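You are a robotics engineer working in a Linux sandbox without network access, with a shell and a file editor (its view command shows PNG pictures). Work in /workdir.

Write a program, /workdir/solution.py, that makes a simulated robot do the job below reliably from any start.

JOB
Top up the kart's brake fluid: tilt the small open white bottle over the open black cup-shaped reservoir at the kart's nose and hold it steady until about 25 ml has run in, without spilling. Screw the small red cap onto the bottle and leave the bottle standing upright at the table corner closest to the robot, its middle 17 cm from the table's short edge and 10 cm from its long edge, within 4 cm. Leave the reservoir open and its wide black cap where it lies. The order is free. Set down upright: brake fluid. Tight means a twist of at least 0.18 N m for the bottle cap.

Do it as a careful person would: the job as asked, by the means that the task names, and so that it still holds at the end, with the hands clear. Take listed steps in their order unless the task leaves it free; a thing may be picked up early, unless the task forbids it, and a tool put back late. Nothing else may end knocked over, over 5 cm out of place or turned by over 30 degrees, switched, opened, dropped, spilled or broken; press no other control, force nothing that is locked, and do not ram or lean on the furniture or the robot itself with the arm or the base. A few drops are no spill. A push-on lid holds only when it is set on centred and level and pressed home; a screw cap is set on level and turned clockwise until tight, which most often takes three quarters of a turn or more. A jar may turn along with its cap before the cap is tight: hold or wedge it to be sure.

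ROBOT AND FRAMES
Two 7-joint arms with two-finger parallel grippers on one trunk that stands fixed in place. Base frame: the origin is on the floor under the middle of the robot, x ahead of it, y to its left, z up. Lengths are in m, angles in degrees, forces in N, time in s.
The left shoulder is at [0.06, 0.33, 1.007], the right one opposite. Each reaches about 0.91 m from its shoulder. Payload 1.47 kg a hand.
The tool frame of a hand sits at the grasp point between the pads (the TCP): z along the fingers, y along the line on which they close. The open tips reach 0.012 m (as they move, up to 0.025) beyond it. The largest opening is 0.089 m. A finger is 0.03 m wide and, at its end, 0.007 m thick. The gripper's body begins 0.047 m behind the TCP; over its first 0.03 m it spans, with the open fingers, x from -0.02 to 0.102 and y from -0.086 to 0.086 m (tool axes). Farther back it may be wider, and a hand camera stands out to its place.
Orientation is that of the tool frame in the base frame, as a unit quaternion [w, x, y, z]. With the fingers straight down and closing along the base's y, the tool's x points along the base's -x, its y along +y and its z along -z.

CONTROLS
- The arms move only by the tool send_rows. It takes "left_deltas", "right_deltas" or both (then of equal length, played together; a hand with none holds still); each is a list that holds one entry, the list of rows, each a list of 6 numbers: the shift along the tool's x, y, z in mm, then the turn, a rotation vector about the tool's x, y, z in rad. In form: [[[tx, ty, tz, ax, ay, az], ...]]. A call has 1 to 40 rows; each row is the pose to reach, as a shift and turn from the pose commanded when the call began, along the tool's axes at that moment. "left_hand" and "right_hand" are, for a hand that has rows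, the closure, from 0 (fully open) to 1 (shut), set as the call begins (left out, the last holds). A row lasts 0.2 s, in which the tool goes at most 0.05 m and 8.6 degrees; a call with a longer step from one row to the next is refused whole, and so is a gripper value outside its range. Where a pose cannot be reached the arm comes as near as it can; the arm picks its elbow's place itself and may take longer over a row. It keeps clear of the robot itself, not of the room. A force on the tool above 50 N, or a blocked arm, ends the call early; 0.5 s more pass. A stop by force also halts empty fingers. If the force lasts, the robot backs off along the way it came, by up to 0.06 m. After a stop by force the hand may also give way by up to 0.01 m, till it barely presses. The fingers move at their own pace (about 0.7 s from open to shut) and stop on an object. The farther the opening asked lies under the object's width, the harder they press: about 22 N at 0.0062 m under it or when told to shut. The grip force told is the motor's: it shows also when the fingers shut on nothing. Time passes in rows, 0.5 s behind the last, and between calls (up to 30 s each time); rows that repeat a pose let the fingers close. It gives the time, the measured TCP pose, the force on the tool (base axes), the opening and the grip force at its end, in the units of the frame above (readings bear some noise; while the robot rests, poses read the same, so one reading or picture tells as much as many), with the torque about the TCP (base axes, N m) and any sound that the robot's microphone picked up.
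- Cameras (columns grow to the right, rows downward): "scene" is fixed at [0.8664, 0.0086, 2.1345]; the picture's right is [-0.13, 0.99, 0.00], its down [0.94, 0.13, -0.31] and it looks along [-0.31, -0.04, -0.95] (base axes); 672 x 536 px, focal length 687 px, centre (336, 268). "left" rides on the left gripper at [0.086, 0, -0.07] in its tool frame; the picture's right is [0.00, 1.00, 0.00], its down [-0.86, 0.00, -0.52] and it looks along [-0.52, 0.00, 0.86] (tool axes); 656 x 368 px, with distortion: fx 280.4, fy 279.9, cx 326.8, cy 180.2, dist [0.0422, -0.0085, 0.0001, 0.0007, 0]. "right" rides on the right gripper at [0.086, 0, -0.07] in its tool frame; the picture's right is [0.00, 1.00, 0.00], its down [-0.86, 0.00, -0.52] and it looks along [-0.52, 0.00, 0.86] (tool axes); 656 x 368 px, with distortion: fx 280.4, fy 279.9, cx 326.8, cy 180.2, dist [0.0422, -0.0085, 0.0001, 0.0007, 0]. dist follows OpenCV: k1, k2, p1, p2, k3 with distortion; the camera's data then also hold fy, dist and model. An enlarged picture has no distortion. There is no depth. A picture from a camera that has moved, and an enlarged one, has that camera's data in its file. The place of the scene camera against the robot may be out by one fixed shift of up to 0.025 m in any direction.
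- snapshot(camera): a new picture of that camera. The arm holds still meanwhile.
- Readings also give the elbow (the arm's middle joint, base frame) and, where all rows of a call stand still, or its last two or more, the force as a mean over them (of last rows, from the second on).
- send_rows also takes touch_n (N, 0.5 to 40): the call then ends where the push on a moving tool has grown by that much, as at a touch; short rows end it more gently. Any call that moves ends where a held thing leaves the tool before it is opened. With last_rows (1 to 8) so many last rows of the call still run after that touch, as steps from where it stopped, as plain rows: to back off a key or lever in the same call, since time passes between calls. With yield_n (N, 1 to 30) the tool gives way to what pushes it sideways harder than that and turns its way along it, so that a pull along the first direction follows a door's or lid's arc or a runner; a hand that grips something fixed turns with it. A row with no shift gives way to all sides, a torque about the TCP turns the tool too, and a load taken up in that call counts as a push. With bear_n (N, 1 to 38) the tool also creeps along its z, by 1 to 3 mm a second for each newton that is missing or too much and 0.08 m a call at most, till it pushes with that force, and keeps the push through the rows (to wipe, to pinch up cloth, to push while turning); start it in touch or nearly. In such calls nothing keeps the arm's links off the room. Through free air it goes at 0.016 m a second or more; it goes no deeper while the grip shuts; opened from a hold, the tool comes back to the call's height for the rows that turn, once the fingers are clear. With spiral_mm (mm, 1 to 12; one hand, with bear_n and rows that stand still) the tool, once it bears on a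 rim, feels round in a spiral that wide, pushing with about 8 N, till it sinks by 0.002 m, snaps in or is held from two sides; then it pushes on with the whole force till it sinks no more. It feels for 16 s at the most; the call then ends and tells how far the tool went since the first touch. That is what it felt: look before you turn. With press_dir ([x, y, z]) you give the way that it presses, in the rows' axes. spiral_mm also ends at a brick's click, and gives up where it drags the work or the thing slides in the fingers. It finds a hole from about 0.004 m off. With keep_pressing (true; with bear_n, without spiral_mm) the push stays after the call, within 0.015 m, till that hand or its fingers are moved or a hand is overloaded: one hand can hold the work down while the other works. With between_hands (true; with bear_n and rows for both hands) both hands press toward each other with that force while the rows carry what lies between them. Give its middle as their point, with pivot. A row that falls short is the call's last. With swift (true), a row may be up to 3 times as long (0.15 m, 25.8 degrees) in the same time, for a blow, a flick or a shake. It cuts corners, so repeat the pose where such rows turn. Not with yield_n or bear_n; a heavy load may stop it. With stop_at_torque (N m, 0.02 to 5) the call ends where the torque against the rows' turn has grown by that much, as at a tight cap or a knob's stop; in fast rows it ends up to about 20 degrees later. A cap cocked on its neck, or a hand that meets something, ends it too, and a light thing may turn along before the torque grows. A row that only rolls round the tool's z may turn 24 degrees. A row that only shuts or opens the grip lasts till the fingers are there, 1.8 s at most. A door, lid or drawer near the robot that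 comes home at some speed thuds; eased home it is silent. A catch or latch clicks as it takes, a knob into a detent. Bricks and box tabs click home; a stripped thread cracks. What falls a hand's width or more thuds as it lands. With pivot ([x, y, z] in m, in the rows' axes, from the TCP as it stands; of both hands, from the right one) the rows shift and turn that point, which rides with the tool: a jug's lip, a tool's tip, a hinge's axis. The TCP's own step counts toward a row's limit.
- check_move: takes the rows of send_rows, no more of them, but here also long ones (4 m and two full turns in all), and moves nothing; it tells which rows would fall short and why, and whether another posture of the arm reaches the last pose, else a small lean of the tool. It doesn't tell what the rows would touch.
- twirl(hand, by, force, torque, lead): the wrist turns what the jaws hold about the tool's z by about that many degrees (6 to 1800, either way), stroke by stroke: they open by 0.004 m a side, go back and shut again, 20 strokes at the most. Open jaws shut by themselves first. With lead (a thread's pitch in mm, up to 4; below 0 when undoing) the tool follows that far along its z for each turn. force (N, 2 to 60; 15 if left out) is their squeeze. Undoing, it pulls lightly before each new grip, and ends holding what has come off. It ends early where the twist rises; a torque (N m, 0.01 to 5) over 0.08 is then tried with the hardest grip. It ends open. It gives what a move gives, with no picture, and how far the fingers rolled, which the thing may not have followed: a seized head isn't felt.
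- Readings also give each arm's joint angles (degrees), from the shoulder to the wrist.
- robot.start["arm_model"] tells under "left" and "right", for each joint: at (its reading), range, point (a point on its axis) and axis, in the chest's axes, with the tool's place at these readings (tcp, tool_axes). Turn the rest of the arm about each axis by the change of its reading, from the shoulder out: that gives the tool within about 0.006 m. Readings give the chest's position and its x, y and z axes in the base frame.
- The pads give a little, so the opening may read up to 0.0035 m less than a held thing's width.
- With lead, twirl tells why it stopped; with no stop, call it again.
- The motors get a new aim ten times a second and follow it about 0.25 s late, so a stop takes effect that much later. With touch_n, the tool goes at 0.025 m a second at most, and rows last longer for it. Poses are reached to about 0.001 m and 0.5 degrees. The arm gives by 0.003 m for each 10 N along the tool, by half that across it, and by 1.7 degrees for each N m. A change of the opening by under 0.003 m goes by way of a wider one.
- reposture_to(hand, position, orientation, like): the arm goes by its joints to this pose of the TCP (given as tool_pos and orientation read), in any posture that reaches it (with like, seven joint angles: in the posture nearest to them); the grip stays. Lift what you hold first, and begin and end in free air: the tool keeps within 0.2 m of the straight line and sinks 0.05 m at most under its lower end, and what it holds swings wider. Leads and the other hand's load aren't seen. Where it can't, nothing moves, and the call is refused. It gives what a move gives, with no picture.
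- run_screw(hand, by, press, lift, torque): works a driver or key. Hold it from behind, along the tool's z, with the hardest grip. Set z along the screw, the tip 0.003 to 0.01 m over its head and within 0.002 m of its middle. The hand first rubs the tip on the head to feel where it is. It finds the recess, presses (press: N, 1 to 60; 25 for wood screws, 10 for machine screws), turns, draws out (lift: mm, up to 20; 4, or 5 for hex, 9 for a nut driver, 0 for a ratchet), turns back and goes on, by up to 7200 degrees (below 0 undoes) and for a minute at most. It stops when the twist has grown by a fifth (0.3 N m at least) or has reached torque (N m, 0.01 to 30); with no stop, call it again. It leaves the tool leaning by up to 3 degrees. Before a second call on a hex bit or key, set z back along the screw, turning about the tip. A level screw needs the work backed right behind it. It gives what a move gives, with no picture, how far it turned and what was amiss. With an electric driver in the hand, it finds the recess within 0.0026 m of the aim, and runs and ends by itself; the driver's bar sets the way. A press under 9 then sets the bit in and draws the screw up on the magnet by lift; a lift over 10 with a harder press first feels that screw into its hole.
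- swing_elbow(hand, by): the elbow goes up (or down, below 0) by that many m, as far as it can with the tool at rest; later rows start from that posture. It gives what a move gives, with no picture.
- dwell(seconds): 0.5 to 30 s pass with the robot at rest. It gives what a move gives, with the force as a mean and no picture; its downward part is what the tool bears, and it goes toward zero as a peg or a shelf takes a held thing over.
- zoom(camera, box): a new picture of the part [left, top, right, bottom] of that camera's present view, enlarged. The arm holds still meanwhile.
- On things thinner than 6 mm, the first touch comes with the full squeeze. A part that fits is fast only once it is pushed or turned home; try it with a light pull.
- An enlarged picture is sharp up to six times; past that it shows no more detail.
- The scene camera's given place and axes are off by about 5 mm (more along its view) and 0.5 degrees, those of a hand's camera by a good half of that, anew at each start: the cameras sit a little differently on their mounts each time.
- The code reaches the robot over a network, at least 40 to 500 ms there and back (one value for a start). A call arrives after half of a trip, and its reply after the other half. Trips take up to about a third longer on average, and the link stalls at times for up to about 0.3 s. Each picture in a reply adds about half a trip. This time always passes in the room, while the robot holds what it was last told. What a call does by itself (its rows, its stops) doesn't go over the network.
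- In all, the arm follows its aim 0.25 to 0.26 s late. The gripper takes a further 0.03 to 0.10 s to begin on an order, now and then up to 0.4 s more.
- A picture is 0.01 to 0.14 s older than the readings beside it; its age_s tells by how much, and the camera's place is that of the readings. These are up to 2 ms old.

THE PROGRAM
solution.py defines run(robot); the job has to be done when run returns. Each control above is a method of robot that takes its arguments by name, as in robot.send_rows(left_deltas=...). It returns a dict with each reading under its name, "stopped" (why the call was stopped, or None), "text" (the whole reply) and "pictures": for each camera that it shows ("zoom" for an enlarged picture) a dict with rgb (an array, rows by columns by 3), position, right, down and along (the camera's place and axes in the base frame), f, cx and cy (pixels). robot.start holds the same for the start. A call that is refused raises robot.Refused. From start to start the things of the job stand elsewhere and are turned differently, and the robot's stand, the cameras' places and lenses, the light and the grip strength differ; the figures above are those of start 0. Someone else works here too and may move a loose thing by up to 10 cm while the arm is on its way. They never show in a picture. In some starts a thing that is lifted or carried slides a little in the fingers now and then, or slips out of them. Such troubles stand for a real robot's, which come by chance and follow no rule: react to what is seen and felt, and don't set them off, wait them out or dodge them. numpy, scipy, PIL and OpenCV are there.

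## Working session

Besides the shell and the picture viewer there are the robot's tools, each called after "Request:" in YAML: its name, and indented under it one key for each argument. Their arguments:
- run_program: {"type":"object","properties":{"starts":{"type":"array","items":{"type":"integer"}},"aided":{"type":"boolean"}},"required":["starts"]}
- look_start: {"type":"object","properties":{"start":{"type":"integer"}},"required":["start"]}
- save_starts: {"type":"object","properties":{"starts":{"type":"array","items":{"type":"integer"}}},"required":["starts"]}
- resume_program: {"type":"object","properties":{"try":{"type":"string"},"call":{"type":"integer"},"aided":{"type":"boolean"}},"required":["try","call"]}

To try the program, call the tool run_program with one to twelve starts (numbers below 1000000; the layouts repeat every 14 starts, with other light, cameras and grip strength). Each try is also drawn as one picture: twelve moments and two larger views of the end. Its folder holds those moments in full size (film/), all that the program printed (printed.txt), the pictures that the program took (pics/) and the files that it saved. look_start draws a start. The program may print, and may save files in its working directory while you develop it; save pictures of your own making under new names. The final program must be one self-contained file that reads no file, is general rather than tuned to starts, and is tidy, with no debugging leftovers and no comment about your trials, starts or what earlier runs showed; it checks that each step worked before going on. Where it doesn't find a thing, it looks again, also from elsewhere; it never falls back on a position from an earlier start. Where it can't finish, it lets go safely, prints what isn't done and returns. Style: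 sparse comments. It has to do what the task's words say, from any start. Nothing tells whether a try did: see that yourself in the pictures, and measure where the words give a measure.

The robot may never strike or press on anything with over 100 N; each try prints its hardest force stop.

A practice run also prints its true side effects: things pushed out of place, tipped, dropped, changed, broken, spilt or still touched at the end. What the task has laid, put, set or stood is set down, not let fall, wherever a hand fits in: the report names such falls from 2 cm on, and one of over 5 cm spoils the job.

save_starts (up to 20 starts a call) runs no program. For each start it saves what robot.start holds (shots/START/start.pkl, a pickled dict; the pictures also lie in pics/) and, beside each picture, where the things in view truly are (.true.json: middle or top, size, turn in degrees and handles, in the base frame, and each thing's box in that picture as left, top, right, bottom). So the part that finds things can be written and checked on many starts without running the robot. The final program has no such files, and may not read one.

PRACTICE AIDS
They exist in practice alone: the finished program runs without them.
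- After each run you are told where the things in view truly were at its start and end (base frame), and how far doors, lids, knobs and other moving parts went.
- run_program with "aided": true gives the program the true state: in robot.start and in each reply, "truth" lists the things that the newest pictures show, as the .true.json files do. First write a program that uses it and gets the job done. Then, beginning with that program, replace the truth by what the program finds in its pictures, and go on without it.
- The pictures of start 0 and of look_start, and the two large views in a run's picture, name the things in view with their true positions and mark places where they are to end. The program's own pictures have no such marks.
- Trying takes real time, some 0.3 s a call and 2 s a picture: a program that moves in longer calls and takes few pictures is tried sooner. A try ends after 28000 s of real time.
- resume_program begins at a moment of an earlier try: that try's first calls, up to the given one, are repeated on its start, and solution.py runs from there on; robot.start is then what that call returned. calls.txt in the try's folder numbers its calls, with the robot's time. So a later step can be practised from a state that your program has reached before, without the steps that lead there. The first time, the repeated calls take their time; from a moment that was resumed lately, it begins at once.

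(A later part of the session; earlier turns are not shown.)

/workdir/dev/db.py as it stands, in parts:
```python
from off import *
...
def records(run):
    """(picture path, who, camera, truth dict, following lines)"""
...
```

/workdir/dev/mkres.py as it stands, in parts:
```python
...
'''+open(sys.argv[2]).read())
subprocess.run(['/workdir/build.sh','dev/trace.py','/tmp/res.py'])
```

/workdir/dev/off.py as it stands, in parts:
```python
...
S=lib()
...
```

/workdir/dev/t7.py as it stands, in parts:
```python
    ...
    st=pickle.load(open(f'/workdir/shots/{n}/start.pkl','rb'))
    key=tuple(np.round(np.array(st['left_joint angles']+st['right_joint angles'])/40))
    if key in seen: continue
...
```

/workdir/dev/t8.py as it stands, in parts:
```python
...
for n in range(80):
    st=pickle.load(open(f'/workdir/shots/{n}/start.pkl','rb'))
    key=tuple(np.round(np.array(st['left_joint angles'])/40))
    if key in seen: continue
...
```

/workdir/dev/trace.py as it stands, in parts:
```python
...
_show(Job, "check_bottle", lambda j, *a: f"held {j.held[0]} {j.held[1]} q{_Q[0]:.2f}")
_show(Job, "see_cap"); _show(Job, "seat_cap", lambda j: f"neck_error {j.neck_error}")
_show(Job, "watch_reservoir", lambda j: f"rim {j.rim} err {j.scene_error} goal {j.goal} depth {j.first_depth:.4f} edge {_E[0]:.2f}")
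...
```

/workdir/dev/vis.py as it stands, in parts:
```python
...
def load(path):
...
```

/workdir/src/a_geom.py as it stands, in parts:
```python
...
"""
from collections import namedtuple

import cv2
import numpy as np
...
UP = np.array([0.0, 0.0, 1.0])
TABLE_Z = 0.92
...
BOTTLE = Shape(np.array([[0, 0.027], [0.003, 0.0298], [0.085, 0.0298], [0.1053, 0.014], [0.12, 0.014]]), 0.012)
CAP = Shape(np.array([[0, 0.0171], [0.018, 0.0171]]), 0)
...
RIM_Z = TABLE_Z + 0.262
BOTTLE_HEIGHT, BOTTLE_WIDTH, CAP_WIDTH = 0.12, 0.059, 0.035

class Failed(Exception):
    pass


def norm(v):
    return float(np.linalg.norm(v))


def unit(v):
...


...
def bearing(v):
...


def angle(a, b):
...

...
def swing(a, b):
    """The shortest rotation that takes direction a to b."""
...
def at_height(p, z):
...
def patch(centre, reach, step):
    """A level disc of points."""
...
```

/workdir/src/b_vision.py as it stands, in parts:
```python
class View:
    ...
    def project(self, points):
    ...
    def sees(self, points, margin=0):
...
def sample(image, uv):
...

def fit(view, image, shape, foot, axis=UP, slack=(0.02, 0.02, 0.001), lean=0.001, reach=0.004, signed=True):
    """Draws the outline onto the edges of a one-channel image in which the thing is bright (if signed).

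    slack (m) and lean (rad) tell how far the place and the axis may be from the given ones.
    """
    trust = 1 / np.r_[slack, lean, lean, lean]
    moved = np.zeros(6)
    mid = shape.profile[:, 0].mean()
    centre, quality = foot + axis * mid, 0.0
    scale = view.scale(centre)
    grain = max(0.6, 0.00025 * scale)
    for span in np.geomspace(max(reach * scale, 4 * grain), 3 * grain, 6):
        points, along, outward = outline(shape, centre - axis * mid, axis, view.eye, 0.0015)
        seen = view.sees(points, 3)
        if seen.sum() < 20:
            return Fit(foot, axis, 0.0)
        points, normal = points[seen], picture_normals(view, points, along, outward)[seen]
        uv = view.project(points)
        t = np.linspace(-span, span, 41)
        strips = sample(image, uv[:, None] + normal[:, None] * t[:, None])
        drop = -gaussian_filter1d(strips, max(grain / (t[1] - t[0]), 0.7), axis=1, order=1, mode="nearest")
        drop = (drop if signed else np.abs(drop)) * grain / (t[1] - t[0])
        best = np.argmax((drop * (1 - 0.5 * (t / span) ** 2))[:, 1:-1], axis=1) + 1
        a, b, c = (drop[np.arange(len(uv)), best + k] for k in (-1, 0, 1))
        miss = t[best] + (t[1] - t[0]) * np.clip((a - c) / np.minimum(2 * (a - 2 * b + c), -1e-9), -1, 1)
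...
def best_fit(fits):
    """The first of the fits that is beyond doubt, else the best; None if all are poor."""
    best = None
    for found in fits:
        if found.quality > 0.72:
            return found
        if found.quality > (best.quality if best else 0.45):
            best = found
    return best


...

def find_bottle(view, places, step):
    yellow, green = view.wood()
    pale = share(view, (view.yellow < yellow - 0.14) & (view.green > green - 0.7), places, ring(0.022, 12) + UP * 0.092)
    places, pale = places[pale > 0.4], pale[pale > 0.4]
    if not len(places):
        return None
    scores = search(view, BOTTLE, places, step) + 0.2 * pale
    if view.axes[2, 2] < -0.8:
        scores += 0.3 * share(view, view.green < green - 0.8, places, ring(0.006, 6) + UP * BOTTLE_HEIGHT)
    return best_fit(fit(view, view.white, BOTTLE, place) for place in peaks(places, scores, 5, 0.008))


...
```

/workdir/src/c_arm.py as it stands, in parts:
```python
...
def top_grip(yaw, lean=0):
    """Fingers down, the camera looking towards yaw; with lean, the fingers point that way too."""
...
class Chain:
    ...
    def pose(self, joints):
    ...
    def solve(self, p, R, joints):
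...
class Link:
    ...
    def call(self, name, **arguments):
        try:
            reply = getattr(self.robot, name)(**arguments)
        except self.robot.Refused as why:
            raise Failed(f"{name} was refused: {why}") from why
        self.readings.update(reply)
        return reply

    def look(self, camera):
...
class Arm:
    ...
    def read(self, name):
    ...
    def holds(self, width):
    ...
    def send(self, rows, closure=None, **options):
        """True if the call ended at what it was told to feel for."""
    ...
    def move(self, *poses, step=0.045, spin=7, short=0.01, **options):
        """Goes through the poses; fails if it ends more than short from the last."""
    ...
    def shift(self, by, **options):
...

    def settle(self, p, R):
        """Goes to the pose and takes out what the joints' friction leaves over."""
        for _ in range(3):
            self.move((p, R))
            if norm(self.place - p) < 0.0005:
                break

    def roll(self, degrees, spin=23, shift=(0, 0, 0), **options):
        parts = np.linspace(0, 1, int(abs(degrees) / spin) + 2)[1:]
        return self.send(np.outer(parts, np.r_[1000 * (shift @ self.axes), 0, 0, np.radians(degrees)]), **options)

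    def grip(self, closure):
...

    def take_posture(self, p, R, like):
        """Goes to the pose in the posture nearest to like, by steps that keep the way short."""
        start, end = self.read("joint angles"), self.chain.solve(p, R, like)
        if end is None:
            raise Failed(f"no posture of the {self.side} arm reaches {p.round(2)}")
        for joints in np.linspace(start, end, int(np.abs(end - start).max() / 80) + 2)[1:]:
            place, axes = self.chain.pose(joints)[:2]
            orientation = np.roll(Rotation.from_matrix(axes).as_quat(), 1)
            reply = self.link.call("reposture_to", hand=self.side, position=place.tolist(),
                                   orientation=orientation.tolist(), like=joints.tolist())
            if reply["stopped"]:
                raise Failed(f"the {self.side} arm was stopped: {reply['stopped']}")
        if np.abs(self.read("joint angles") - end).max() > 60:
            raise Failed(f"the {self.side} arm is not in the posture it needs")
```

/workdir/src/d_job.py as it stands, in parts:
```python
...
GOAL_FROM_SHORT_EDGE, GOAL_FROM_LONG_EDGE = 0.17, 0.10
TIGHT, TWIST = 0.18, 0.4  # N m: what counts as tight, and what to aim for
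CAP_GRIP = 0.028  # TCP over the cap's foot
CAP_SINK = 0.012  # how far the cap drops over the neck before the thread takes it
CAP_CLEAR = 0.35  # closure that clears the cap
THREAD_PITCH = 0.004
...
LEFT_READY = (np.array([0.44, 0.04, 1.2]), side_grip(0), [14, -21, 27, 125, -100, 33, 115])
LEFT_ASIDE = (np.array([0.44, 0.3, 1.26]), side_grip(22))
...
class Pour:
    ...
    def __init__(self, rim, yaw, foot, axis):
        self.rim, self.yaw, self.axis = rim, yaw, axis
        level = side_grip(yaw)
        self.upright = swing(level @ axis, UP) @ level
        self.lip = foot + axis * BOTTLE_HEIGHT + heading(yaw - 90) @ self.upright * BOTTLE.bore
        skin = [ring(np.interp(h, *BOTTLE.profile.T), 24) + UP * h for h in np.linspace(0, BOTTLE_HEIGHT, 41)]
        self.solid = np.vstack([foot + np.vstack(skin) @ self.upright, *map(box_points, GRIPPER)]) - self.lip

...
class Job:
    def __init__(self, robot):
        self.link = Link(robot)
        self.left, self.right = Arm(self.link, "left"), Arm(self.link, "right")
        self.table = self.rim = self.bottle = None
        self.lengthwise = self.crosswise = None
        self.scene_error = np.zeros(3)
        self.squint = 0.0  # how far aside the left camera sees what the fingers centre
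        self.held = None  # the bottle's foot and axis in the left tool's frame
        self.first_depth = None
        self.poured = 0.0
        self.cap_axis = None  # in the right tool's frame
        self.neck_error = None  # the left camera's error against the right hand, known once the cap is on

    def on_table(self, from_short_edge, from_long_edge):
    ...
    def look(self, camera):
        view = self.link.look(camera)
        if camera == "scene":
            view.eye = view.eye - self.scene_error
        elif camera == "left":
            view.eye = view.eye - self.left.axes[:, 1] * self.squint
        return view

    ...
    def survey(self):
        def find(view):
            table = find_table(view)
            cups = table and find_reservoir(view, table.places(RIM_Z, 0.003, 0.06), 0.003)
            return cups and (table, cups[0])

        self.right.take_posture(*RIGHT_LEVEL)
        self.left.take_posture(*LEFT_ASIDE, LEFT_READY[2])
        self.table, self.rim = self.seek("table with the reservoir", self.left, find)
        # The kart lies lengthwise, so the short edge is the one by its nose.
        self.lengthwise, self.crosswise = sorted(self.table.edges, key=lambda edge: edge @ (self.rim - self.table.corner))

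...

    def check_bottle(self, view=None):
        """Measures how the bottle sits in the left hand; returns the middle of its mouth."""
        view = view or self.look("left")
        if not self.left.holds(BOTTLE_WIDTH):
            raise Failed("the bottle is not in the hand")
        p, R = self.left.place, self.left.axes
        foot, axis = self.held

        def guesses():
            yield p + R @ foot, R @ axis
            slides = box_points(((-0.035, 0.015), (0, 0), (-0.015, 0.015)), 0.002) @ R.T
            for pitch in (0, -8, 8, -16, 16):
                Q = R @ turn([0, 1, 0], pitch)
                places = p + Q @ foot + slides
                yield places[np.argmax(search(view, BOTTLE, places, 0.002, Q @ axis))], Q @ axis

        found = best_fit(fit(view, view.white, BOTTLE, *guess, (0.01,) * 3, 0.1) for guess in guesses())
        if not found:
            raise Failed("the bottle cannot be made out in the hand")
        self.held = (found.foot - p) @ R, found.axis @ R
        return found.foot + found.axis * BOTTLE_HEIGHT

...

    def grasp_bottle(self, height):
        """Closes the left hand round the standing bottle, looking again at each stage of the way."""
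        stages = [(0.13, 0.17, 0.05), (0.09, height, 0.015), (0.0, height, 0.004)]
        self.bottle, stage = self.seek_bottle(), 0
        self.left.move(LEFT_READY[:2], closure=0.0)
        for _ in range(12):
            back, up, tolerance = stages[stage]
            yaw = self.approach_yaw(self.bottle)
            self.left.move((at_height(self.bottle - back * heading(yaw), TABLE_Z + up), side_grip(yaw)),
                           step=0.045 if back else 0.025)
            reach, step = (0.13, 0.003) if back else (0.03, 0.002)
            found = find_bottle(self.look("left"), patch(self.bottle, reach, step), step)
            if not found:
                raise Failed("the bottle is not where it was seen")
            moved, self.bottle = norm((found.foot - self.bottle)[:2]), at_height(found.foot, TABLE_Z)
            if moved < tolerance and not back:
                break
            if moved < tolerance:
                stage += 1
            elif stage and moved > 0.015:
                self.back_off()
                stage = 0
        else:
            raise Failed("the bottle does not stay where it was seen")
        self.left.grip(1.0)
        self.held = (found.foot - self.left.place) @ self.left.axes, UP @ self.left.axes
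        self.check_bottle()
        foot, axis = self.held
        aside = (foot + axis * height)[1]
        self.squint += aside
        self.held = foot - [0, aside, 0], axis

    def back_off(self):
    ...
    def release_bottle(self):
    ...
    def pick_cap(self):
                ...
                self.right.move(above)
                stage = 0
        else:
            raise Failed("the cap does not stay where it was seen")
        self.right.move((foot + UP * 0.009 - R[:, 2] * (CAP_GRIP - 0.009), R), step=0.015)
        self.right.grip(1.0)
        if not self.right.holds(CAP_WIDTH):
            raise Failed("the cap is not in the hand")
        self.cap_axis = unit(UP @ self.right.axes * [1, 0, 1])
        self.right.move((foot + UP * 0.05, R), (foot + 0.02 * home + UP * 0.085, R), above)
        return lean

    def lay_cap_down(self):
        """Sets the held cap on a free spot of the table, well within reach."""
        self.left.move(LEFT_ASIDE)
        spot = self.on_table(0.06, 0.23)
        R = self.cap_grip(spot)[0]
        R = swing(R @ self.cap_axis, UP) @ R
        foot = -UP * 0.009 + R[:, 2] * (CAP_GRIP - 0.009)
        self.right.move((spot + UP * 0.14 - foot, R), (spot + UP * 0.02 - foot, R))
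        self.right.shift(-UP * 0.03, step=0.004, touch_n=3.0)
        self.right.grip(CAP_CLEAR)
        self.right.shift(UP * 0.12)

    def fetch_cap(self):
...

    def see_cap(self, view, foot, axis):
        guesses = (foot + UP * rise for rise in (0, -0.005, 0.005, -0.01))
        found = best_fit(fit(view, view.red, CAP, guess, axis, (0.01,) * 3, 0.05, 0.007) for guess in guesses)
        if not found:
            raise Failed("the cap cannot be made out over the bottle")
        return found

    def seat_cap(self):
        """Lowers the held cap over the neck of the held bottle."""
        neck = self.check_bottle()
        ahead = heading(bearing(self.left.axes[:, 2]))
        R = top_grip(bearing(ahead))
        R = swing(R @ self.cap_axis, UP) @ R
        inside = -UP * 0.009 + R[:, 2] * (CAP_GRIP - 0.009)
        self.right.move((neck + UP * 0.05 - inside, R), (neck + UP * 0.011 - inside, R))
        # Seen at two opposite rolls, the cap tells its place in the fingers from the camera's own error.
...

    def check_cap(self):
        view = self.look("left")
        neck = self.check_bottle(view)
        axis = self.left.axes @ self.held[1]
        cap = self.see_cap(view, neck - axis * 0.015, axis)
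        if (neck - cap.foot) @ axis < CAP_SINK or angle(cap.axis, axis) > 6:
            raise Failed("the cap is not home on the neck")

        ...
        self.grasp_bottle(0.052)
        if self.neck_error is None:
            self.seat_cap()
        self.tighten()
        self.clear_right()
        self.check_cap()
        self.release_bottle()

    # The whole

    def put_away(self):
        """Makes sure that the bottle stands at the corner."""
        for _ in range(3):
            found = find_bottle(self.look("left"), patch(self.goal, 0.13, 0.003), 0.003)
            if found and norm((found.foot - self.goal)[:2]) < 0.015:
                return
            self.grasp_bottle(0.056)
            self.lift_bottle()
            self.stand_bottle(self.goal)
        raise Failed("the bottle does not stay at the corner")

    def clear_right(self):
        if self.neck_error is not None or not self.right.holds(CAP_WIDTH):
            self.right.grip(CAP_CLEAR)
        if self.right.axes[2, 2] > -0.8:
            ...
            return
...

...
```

```bash
cd /workdir && python3 - <<'E'
def sub(p,*pairs):
    s=open(p).read()
    for a,b in pairs:
        assert s.count(a)==1,(s.count(a),a)
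        s=s.replace(a,b)
    open(p,'w').write(s)
def between(p,a,b,new):
    s=open(p).read(); i=s.index(a); j=s.index(b,i) if b else len(s)
    open(p,'w').write(s[:i]+new+s[j:])
V='src/b_vision.py'; A='src/c_arm.py'; J='src/d_job.py'
sub(V,
('def fit(view, image, shape, foot, axis=UP, slack=(0.02, 0.02, 0.001), lean=0.001, reach=0.004, signed=True):',
 'def fit(view, image, shape, foot, axis=UP, slack=(0.02, 0.02, 0.005), lean=0.001, reach=0.004, signed=True, hidden=None):'),
('''    slack (m) and lean (rad) tell how far the place and the axis may be from the given ones.
''','''    slack (m) and lean (rad) tell how far the place and the axis may be from the given ones.
    Edges on the hidden pixels are left out.
'''),
('''        seen = view.sees(points, 3)
''','''        seen = view.sees(points, 3)
        if hidden is not None:
            seen &= sample(cv2.dilate(hidden.astype(np.uint8), np.ones((int(span) + 3,) * 2)), view.project(points)) < 0.5
'''),
('if found.quality > 0.72:','if found.quality > 0.8:'),
('''def find_bottle(view, places, step):''','''def fit_bottle(view, foot, axis=UP, **options):
    return fit(view, view.white, BOTTLE, foot, axis, hidden=view.red > 0.2, **options)


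def find_bottle(view, places, step):'''),
('best_fit(fit(view, view.white, BOTTLE, place) for place','best_fit(fit_bottle(view, place) for place'),
)
between(A,'    def settle(','    def roll(','')
between(A,'    def take_posture(',None,'''    def reposture(self, joints):
        place, axes = self.chain.pose(joints)[:2]
        orientation = np.roll(Rotation.from_matrix(axes).as_quat(), 1)
        stopped = self.link.call("reposture_to", hand=self.side, position=place.tolist(),
                                 orientation=orientation.tolist(), like=joints.tolist())["stopped"]
        if stopped:
            raise Failed(f"the {self.side} arm was stopped: {stopped}")

    def take_posture(self, p, R, like):
        """Goes to the pose in the posture nearest to like, by steps that keep the way short."""
        end = self.chain.solve(p, R, like)
        for stride in (80, 55, 120, 400) if end is not None else ():
            start = self.read("joint angles")
            for joints in np.linspace(start, end, int(np.abs(end - start).max() / stride) + 2)[1:]:
                with suppress(Refused):
                    self.reposture(joints)
            if norm(self.place - p) < 0.02 and np.abs(self.read("joint angles") - end).max() < 60:
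                return
        raise Failed(f"the {self.side} arm does not get into the posture it needs")
''')
sub(A,('raise Failed(f"{name} was refused: {why}") from why','raise Refused(f"{name} was refused: {why}") from why'))
sub('src/a_geom.py',('from collections import namedtuple\n','from collections import namedtuple\nfrom contextlib import suppress\n'),
('''class Failed(Exception):
    pass
''','''class Failed(Exception):
    pass


class Refused(Failed):
    pass
'''))
sub(J,
('TIGHT, TWIST = 0.18, 0.4','TIGHT, TWIST = 0.18, 0.3'),
('''        self.squint = 0.0  # how far aside the left camera sees what the fingers centre
        self.held = None  # the bottle's foot and axis in the left tool's frame
''','''        self.left_error = np.zeros(3)  # of the left camera's place, in its tool's frame
        self.held = None  # the bottle's foot and axis in the left tool's frame
'''),
('''        self.cap_axis = None  # in the right tool's frame
        self.neck_error = None  # the left camera's error against the right hand, known once the cap is on
''','''        self.held_cap = None  # the cap's foot and axis in the right tool's frame
        self.cap_error = None  # how far from the right hand's reckoning the left camera sees the cap
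        self.cap_on = False
'''),
('view.eye - self.left.axes[:, 1] * self.squint','view.eye - self.left.axes @ self.left_error'),
('''        self.left.take_posture(*LEFT_ASIDE, LEFT_READY[2])
''','''        self.left.take_posture(*LEFT_READY)
        self.left.move(LEFT_ASIDE)
'''),
('''    def check_bottle(self, view=None):''','''    def see_bottle(self, near, reach, step):
        """The standing bottle in the left camera, whose height may be off."""
        places = np.vstack([patch(near + UP * rise, reach, step) for rise in (-0.006, 0, 0.006)])
        return find_bottle(self.look("left"), places, step)

    def check_bottle(self, view=None):'''),
('best_fit(fit(view, view.white, BOTTLE, *guess, (0.01,) * 3, 0.1) for guess in guesses())','best_fit(fit_bottle(view, *guess, slack=(0.01,) * 3, lean=0.1) for guess in guesses())'),
('''        self.left.move(LEFT_READY[:2], closure=0.0)
''','''        self.left.take_posture(*LEFT_READY)
'''),
('''                           step=0.045 if back else 0.025)
            reach, step = (0.13, 0.003) if back else (0.03, 0.002)
            found = find_bottle(self.look("left"), patch(self.bottle, reach, step), step)
            if not found:
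                raise Failed("the bottle is not where it was seen")
''','''                           step=0.045 if back else 0.025, closure=0.0)
            found = self.see_bottle(self.bottle, *((0.13, 0.003) if back else (0.03, 0.002)))
            if not found:
                raise Failed("the bottle is not where it was seen")
            if stage:
                self.left_error += (found.foot[2] - TABLE_Z) * UP @ self.left.axes
'''),
('''        self.held = (found.foot - self.left.place) @ self.left.axes, UP @ self.left.axes
        self.check_bottle()
        foot, axis = self.held
        aside = (foot + axis * height)[1]
        self.squint += aside
        self.held = foot - [0, aside, 0], axis
''','''        self.held = (self.bottle - self.left.place) @ self.left.axes, UP @ self.left.axes
        self.check_bottle()
        # The fingers centre the bottle, so what looks off centre is the camera's error.
        foot, axis = self.held
        aside = (foot + axis * height) * [0, 1, 0]
        self.left_error += aside
        self.held = foot - aside, axis
'''),
('''        self.rim, self.yaw, self.axis = rim, yaw, axis
''','''        self.rim, self.yaw, self.axis = at_height(rim, max(rim[2], RIM_Z)), yaw, axis
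'''),
('''        self.cap_axis = unit(UP @ self.right.axes * [1, 0, 1])
''','''        self.held_cap = (foot - self.right.place) @ R * [1, 0, 1], UP @ R
'''),
('''        R = swing(R @ self.cap_axis, UP) @ R
        foot = -UP * 0.009 + R[:, 2] * (CAP_GRIP - 0.009)
        self.right.move((spot + UP * 0.14 - foot, R), (spot + UP * 0.02 - foot, R))
''','''        self.right.move(self.cap_pose(spot + UP * 0.14, R), self.cap_pose(spot + UP * 0.02, R))
'''),
('''    def lay_cap_down(self):''','''    def cap_pose(self, place, R):
        """The pose, with axes near R, that holds the cap level with its foot at that place."""
        foot, axis = self.held_cap
        R = swing(R @ axis, UP) @ R
        return place - R @ foot, R

    def lay_cap_down(self):'''),
('''            found = find_bottle(self.look("left"), patch(self.goal, 0.13, 0.003), 0.003)
''','''            found = self.see_bottle(self.goal, 0.04, 0.003)
'''),
('if self.neck_error is not None or not self.right.holds(CAP_WIDTH):','if self.cap_on or not self.right.holds(CAP_WIDTH):'),
)
between(J,'    def see_cap(','    # The whole','''    def see_cap(self, view, foot):
        guesses = (foot + UP * rise for rise in (0, -0.005, 0.005, -0.01))
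        found = best_fit(fit(view, view.red, CAP, guess, UP, (0.01,) * 3, 0.03, 0.007) for guess in guesses)
        if not found:
            raise Failed("the cap cannot be made out over the bottle")
        return found

    def seat_cap(self):
        """Lowers the held cap over the neck of the held bottle."""
        neck = self.check_bottle()
        yaw, hover = bearing(self.left.axes[:, 2]), neck + UP * 0.013
        # Seen at two opposite rolls, the cap tells its place in the fingers from the camera's own error.
        seen = []
        for way in ([(hover + UP * 0.04, yaw), (hover, yaw)], [(hover, yaw - 90), (hover, yaw - 180)]):
            self.right.move(*(self.cap_pose(place, top_grip(roll)) for place, roll in way))
            cap = self.see_cap(self.look("left"), hover).foot
            seen.append(cap - self.right.place)
        self.cap_error = at_height(np.mean(seen, axis=0), 0)
        aim = neck + UP * 0.003
        for _ in range(3):
            for _ in range(3):
                self.right.shift(aim - cap)
                cap = self.see_cap(self.look("left"), aim).foot
                if norm((aim - cap)[:2]) < 0.001:
                    break
            start = self.right.place
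            seated = start[2] - (cap - neck)[2] - 0.6 * CAP_SINK
            self.right.shift(-UP * 0.022, step=0.004, touch_n=4.0)
            if self.right.place[2] > seated:
                self.right.send(np.zeros((1, 6)), bear_n=8, spiral_mm=4)
            if self.right.place[2] < seated and self.right.holds(CAP_WIDTH):
                self.cap_on = True
                return
            self.right.move((start, self.right.axes))
        raise Failed("the cap does not go over the neck")

    def regrip_cap(self):
        """Takes the cap on the bottle anew, centred and with the wrist turned far back."""
        foot, axis = self.held
        neck = self.left.place + self.left.axes @ (foot + axis * BOTTLE_HEIGHT)
        self.right.grip(CAP_CLEAR)
        over, R = neck + UP * 0.05, swing(self.right.axes[:, 2], -UP) @ self.right.axes
        self.right.move((at_height(self.right.place, max(self.right.place[2], over[2])), self.right.axes), (over, R))
        self.right.roll(-160 - self.right.wrist)
        cap = self.see_cap(self.look("left"), neck - UP * CAP_SINK).foot - self.cap_error
        R = swing(self.right.axes[:, 2], -UP) @ self.right.axes
        self.right.move((cap + UP * (CAP_GRIP + 0.02), R))
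        self.right.move((cap + UP * CAP_GRIP, R))
        self.right.grip(1.0)
        if not self.right.holds(CAP_WIDTH):
            raise Failed("the cap is not between the fingers")

    def screw(self, degrees, spin, **options):
        """Turns the cap along its thread, giving way to any side force."""
        give = at_height(self.right.read("force"), 0) * 3e-4
        return self.right.roll(degrees, spin, give - UP * THREAD_PITCH * degrees / 360, **options)

    def tighten(self):
        for _ in range(4):
            self.regrip_cap()
            self.right.shift(-UP * 0.001)
            while self.right.wrist < 130:
                if self.screw(min(50, 140 - self.right.wrist), 8, stop_at_torque=0.14):
                    twists = [0]
                    while len(twists) < 12 and self.right.wrist < 168 and twists[-1] < TWIST:
                        self.screw(3, 2)
                        twists.append(self.right.read("wrist_torque")[2])
                    if twists[-1] > TWIST or min(twists[-3:]) > TIGHT + 0.04:
                        return
        raise Failed("the cap does not get tight")

    def check_cap(self):
        view = self.look("left")
        neck = self.check_bottle(view)
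        cap = self.see_cap(view, neck - UP * 0.015)
        if (neck - cap.foot)[2] < CAP_SINK or angle(cap.axis, self.left.axes @ self.held[1]) > 7:
            raise Failed("the cap is not home on the neck")

    def close_bottle(self):
        if not self.cap_on:
            self.fetch_cap()
        self.grasp_bottle(0.052)
        if not self.cap_on:
            self.seat_cap()
        self.tighten()
        self.clear_right()
        self.check_cap()
        self.release_bottle()

''')
sub('dev/trace.py',('f"neck_error {j.neck_error}"','f"cap_error {j.cap_error} left_error {j.left_error}"'))
E
./build.sh dev/trace.py; cd dev; cat > t11.py <<'E'
from db import *
import collections
J=collections.defaultdict(list)
for n in range(80):
    s=pickle.load(open(f'/workdir/shots/{n}/start.pkl','rb'))
    J[(tuple(np.round(s['left_joint angles'],-1).astype(int).tolist()),tuple(np.round(s['right_joint angles'],-1).astype(int).tolist()))].append(n%14)
for k,v in J.items(): print(k,sorted(set(v)))
for run in ('015_start1','015_start2','015_start9','015_start11'):
    print(run)
    for r in records(run):
        if r['cam']!='left' or 'B' not in r['T']: continue
        v=view(r['file']); B=r['T']['B'][0]-[0,0,0.06]
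        if r['who'] in ('grasp_bottle','put_away') and (run!='015_start11' or r['call']<115):
            reach,step=(0.03,0.002) if S.norm(v.eye-B)<0.18 else (0.13,0.003)
            t=time.time()
            f=S.find_bottle(v,np.vstack([S.patch(S.at_height(B,0.92+d),reach,step) for d in (-0.006,0,0.006)]),step)
            print(' ',r['call'],r['who'],f'd{S.norm(v.eye-B):.2f}',None if f is None else (((f.foot-B)*1000).round(1),round(f.quality,2)),f'{time.time()-t:.1f}s')
        elif r['call']>95 and r['who'] in ('check_bottle','check_cap','seat_cap') and r['call']%3==0 or r['who']=='check_cap':
            f=S.fit_bottle(v,B,slack=(0.01,)*3,lean=0.1)
            print('   ',r['call'],r['who'],((f.foot+f.axis*0.12-B-[0,0,0.12])*1000).round(1),f.axis[:2],round(f.quality,2),'true tilt',r['T']['B'][2])
E
python3 t11.py
```

```text
1097 solution.py
((80, -30, -50, 80, -20, 110, -160), (-70, -40, 30, 100, 20, 120, 150)) [0, 5, 7, 8, 9, 12, 13]
((-70, -40, 30, 100, 20, 120, 150), (-60, -40, 30, 100, 20, 120, 150)) [0, 1, 5, 7, 8, 9, 11, 12, 13]
((100, -60, -30, 100, -40, 130, -120), (-60, -40, 30, 100, 20, 120, 150)) [0, 1, 2, 3, 4, 5, 6, 7, 8, 9, 10, 13]
((70, -50, -30, 100, -30, 120, -140), (50, 0, -20, 20, 0, 150, -150)) [4]
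((70, -40, -30, 100, -20, 120, -150), (-70, -40, 30, 100, 20, 120, 150)) [2, 3, 4, 6, 7, 8, 9, 10, 13]
((-60, -40, 30, 100, 20, 120, 150), (50, -40, -30, 100, -20, 110, -160)) [11, 12]
((100, -40, -50, 80, -30, 120, -150), (-50, -40, 30, 100, 20, 110, 160)) [3]
((110, -50, -50, 80, -40, 120, -140), (-60, -40, 30, 100, 20, 120, 150)) [0, 12]
((-50, -40, 30, 100, 20, 110, 150), (50, -40, -30, 100, -20, 110, -160)) [0, 11]
((70, -50, -30, 100, -30, 120, -140), (30, 0, 0, 30, 0, 150, -150)) [4]
((-80, -30, 50, 80, 20, 110, 160), (50, -40, -30, 100, -20, 110, -160)) [1, 9]
015_start1
  18 grasp_bottle d0.32 (array([-0.2,  1.4,  2.6]), 0.81) 0.6s
  20 grasp_bottle d0.21 (array([0.2, 1.4, 1.2]), 0.76) 1.0s
  22 grasp_bottle d0.16 (array([1.6, 0.4, 0.9]), 0.93) 0.3s
  96 grasp_bottle d0.33 (array([0.1, 1.7, 2.7]), 0.82) 0.3s
  98 grasp_bottle d0.21 (array([0.9, 1.1, 1.2]), 0.76) 0.8s
  100 grasp_bottle d0.16 (array([1.9, 0.4, 0.7]), 0.93) 0.3s
    102 check_bottle [ 1.9 -0.2  0.7] [0.0039 0.0008] 0.93 true tilt 0
    105 seat_cap [ 2.  -0.1  0.6] [ 0.0058 -0.0009] 0.85 true tilt 0
    108 seat_cap [ 2.  -0.2  0.6] [ 0.005  -0.0001] 0.71 true tilt 0
    114 seat_cap [ 1.8 -0.1  0.8] [0.0025 0.0011] 0.87 true tilt 0
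    117 check_bottle [1.5 0.4 0.9] [0.0024 0.0031] 0.86 true tilt 0
    142 check_cap [0.4 3.  1.1] [-0.0202  0.0553] 0.88 true tilt 3
  145 put_away d0.33 (array([-0.6,  1.1,  3.5]), 0.84) 0.3s
015_start2
  19 grasp_bottle d0.33 (array([-4.2,  1.1, -0.5]), 0.84) 0.3s
  21 grasp_bottle d0.21 (array([-4. ,  1.3, -0.9]), 0.79) 0.7s
  23 grasp_bottle d0.16 (array([-3.1,  1.1, -1.3]), 0.94) 0.2s
  94 grasp_bottle d0.32 (array([-4.8,  2.8,  0.3]), 0.84) 0.3s
  96 grasp_bottle d0.22 (array([-4.1,  2.7, -1.1]), 0.76) 0.7s
  98 grasp_bottle d0.16 (array([-2.8,  2. , -1.6]), 0.97) 0.2s
    108 seat_cap [-2.8  1.7 -1.5] [ 0.0014 -0.0008] 0.81 true tilt 0
    120 seat_cap [-2.8  1.7 -1.5] [ 0.0007 -0.001 ] 0.83 true tilt 0
    126 seat_cap [-2.8  1.7 -1.4] [ 0.0013 -0.0009] 0.81 true tilt 0
    132 seat_cap [-2.8  1.7 -1.4] [ 0.0012 -0.0009] 0.81 true tilt 0
    138 seat_cap [-2.8  1.7 -1.4] [ 0.001  -0.0005] 0.85 true tilt 0
    150 seat_cap [-2.8  1.7 -1.4] [ 0.0014 -0.0012] 0.8 true tilt 0
  186 grasp_bottle d0.32 (array([-4.6,  2. ,  0.1]), 0.85) 0.5s
  188 grasp_bottle d0.21 (array([-4.5,  1.9, -1.6]), 0.76) 0.9s
  190 grasp_bottle d0.16 (array([-3. ,  1.6, -1.4]), 0.97) 0.2s
    192 check_bottle [-3.   1.9 -1.4] [0.0012 0.    ] 0.91 true tilt 0
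    195 seat_cap [-3.1  1.8 -1.3] [ 0.0011 -0.0005] 0.72 true tilt 0
    198 seat_cap [-3.1  1.7 -1.5] [ 0.0014 -0.0002] 0.76 true tilt 0
    204 seat_cap [-3.1  1.7 -1.4] [ 0.0029 -0.0004] 0.82 true tilt 0
    234 check_cap [-4.1  6.  -1.8] [-0.0274  0.0641] 0.84 true tilt 4
  237 put_away d0.33 (array([-4.7,  2.3,  0.9]), 0.83) 0.3s
015_start9
  19 grasp_bottle d0.32 (array([-2.9,  3.5, -0.3]), 0.81) 0.2s
  21 grasp_bottle d0.21 (array([-1.4,  2.1, -2.1]), 0.77) 0.6s
  23 grasp_bottle d0.16 (array([-1.1,  1.6, -2.3]), 0.93) 0.2s
  100 grasp_bottle d0.33 (array([-0.3,  3. , -1.6]), 0.81) 0.5s
  102 grasp_bottle d0.21 (array([ 0.2,  1.7, -2.2]), 0.76) 1.0s
  104 grasp_bottle d0.16 (array([-0.3,  1.3, -2.6]), 0.89) 0.3s
    114 seat_cap [-0.3  1.5 -2.5] [ 0.0012 -0.0116] 0.83 true tilt 0
    120 seat_cap [-0.3  1.5 -2.5] [ 0.0014 -0.0115] 0.84 true tilt 0
    126 seat_cap [-0.3  1.6 -2.5] [-0.0024 -0.0078] 0.86 true tilt 0
    158 check_cap [-0.5  0.1 -2.4] [ 0.0105 -0.027 ] 0.92 true tilt 0
  161 put_away d0.33 (array([-2.4,  3.8,  0.6]), 0.87) 0.4s
015_start11
  17 grasp_bottle d0.33 (array([ 2.1,  0.3, -5.9]), 0.97) 0.4s
  19 grasp_bottle d0.21 (array([ 2.4,  0.2, -6.4]), 0.85) 0.7s
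  21 grasp_bottle d0.16 (array([ 2.5, -0.3, -6.8]), 0.81) 0.2s
  31 grasp_bottle d0.33 (array([ 2.5,  0.4, -6.3]), 0.97) 0.3s
  33 grasp_bottle d0.21 (array([ 2.6,  0.1, -6.7]), 0.85) 0.8s
  35 grasp_bottle d0.16 (array([ 2. , -0.3, -6.5]), 0.91) 0.2s
  109 grasp_bottle d0.33 (array([ 1.7,  0.2, -5.5]), 0.87) 0.3s
  111 grasp_bottle d0.21 (array([ 2.3, -0.8, -6.6]), 0.81) 0.4s
  113 grasp_bottle d0.16 (array([ 2.1, -0.9, -7. ]), 0.93) 0.2s
```

```bash
cd /workdir && ls && wc -l src/*.py solution.py && cat build.sh && cat dev/trace.py && cat dev/log.sh
```

```text
__pycache__
build.sh
dev
pics
runs
shots
solution.py
src
start0
view
   78 src/a_geom.py
  265 src/b_vision.py
  157 src/c_arm.py
  547 src/d_job.py
 1097 solution.py
 2144 total
#!/bin/bash
cd /workdir; cat src/[a-z]_*.py "$@" > solution.py; python3 -m py_compile solution.py && wc -l solution.py


# ---- development only ----
import time as _time, traceback as _tb
np.set_printoptions(precision=4, suppress=True, linewidth=220)
_call = Link.call
_N = [0]
def _traced(self, name, **a):
    r = _call(self, name, **a); _N[0] += 1; L = self.readings
    who = [f.name for f in _tb.extract_stack()[:-1] if f.name in vars(Job) and f.name != "look"][-1:]
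    side = a.get("hand") or ("left" if "left_deltas" in a else "right" if "right_deltas" in a else None)
    s = f"{_N[0]} t{L['t']} {''.join(who)} {name[:4]} {a.get('camera', '')}"
    if side:
        s += f"{side[0].upper()} {L[side+'_tool_pos']} q{[round(x) for x in L[side+'_joint angles']]} F{L[side+'_force']} T{L[side+'_wrist_torque']} op{L[side+'_opening']}/{L[side+'_grip_force']}"
    odd = [l for l in r['text'].split('\n') if l and not l.startswith(('left_', 'right_', 't:', 'chest', 'stopped', 'truth', 'every row')) and 'joints allow' not in l and 'times;' not in l and l != 'taken']
    if r.get("stopped"): s += f" STOP[{r['stopped'][:110]}]"
    if odd: s += f" TEXT{odd}"
    if "truth" in r and (name == "snapshot" or who == ["screw"]):
        s += " TRUE " + "; ".join(f"{t['name'][-6:]} {t['centre']} y{t['yaw']} t{t['tilt']}" for t in r["truth"] if t["name"] in ("brake fluid bottle", "bottle cap"))
    print(s)
    return r
Link.call = _traced
def _short(r):
    if isinstance(r, Fit): return f"foot {r.foot} axis {r.axis[:2]} q{r.quality:.2f}"
    if isinstance(r, Table): return f"corner {r.corner} yaw {bearing(r.edges[0]):.1f}"
    if isinstance(r, tuple) and np.ndim(r[0]) == 0: return " ".join(f"{x:.4f}" for x in r)
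    return r
def _show(owner, name, more=None):
    f = vars(owner)[name] if isinstance(owner, type) else owner[name]
    def g(*a, **k):
        t = _time.process_time(); r = f(*a, **k)
        print("    ", name, "->", _short(r), more(*a) if more else "", f"({_time.process_time()-t:.1f}s)")
        return r
    g.__name__ = name
    setattr(owner, name, g) if isinstance(owner, type) else owner.__setitem__(name, g)
_best = best_fit
_Q = [0]
def best_fit(fits):
    r = _best(fits); _Q[0] = r.quality if r else 0
    return r
for _n in ("find_table", "find_bottle", "find_cap", "find_reservoir", "spill_tilt"): _show(globals(), _n)
_depth = liquid_depth
_E = [0]
def liquid_depth(*a):
    r = _depth(*a); _E[0] = r[1]
    return r
_show(Job, "check_bottle", lambda j, *a: f"held {j.held[0]} {j.held[1]} q{_Q[0]:.2f}")
_show(Job, "see_cap"); _show(Job, "seat_cap", lambda j: f"cap_error {j.cap_error} left_error {j.left_error}")
_show(Job, "watch_reservoir", lambda j: f"rim {j.rim} err {j.scene_error} goal {j.goal} depth {j.first_depth:.4f} edge {_E[0]:.2f}")
_show(Job, "gauge", lambda j, *a: f"POURED {j.poured:.1f} tilt {angle(j.left.axes @ j.held[1], UP):.1f} edge {_E[0]:.2f}")
#!/bin/bash
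# compact log: folder, from call, to call
awk -v a=${2:-0} -v b=${3:-9999} '/^[0-9]+ t/{n=$1} n>=a && n<=b' runs/$1/printed.txt | sed -e 's/brake fluid //g; s/ \+/ /g; s/, /,/g; s/\[ /[/g; s/ \]/]/g; s/ ([0-9.]*s)//; s/stopped in row \([0-9]*\) ([a-z]* hand): /r\1 /' | cut -c1-${W:-210}
```

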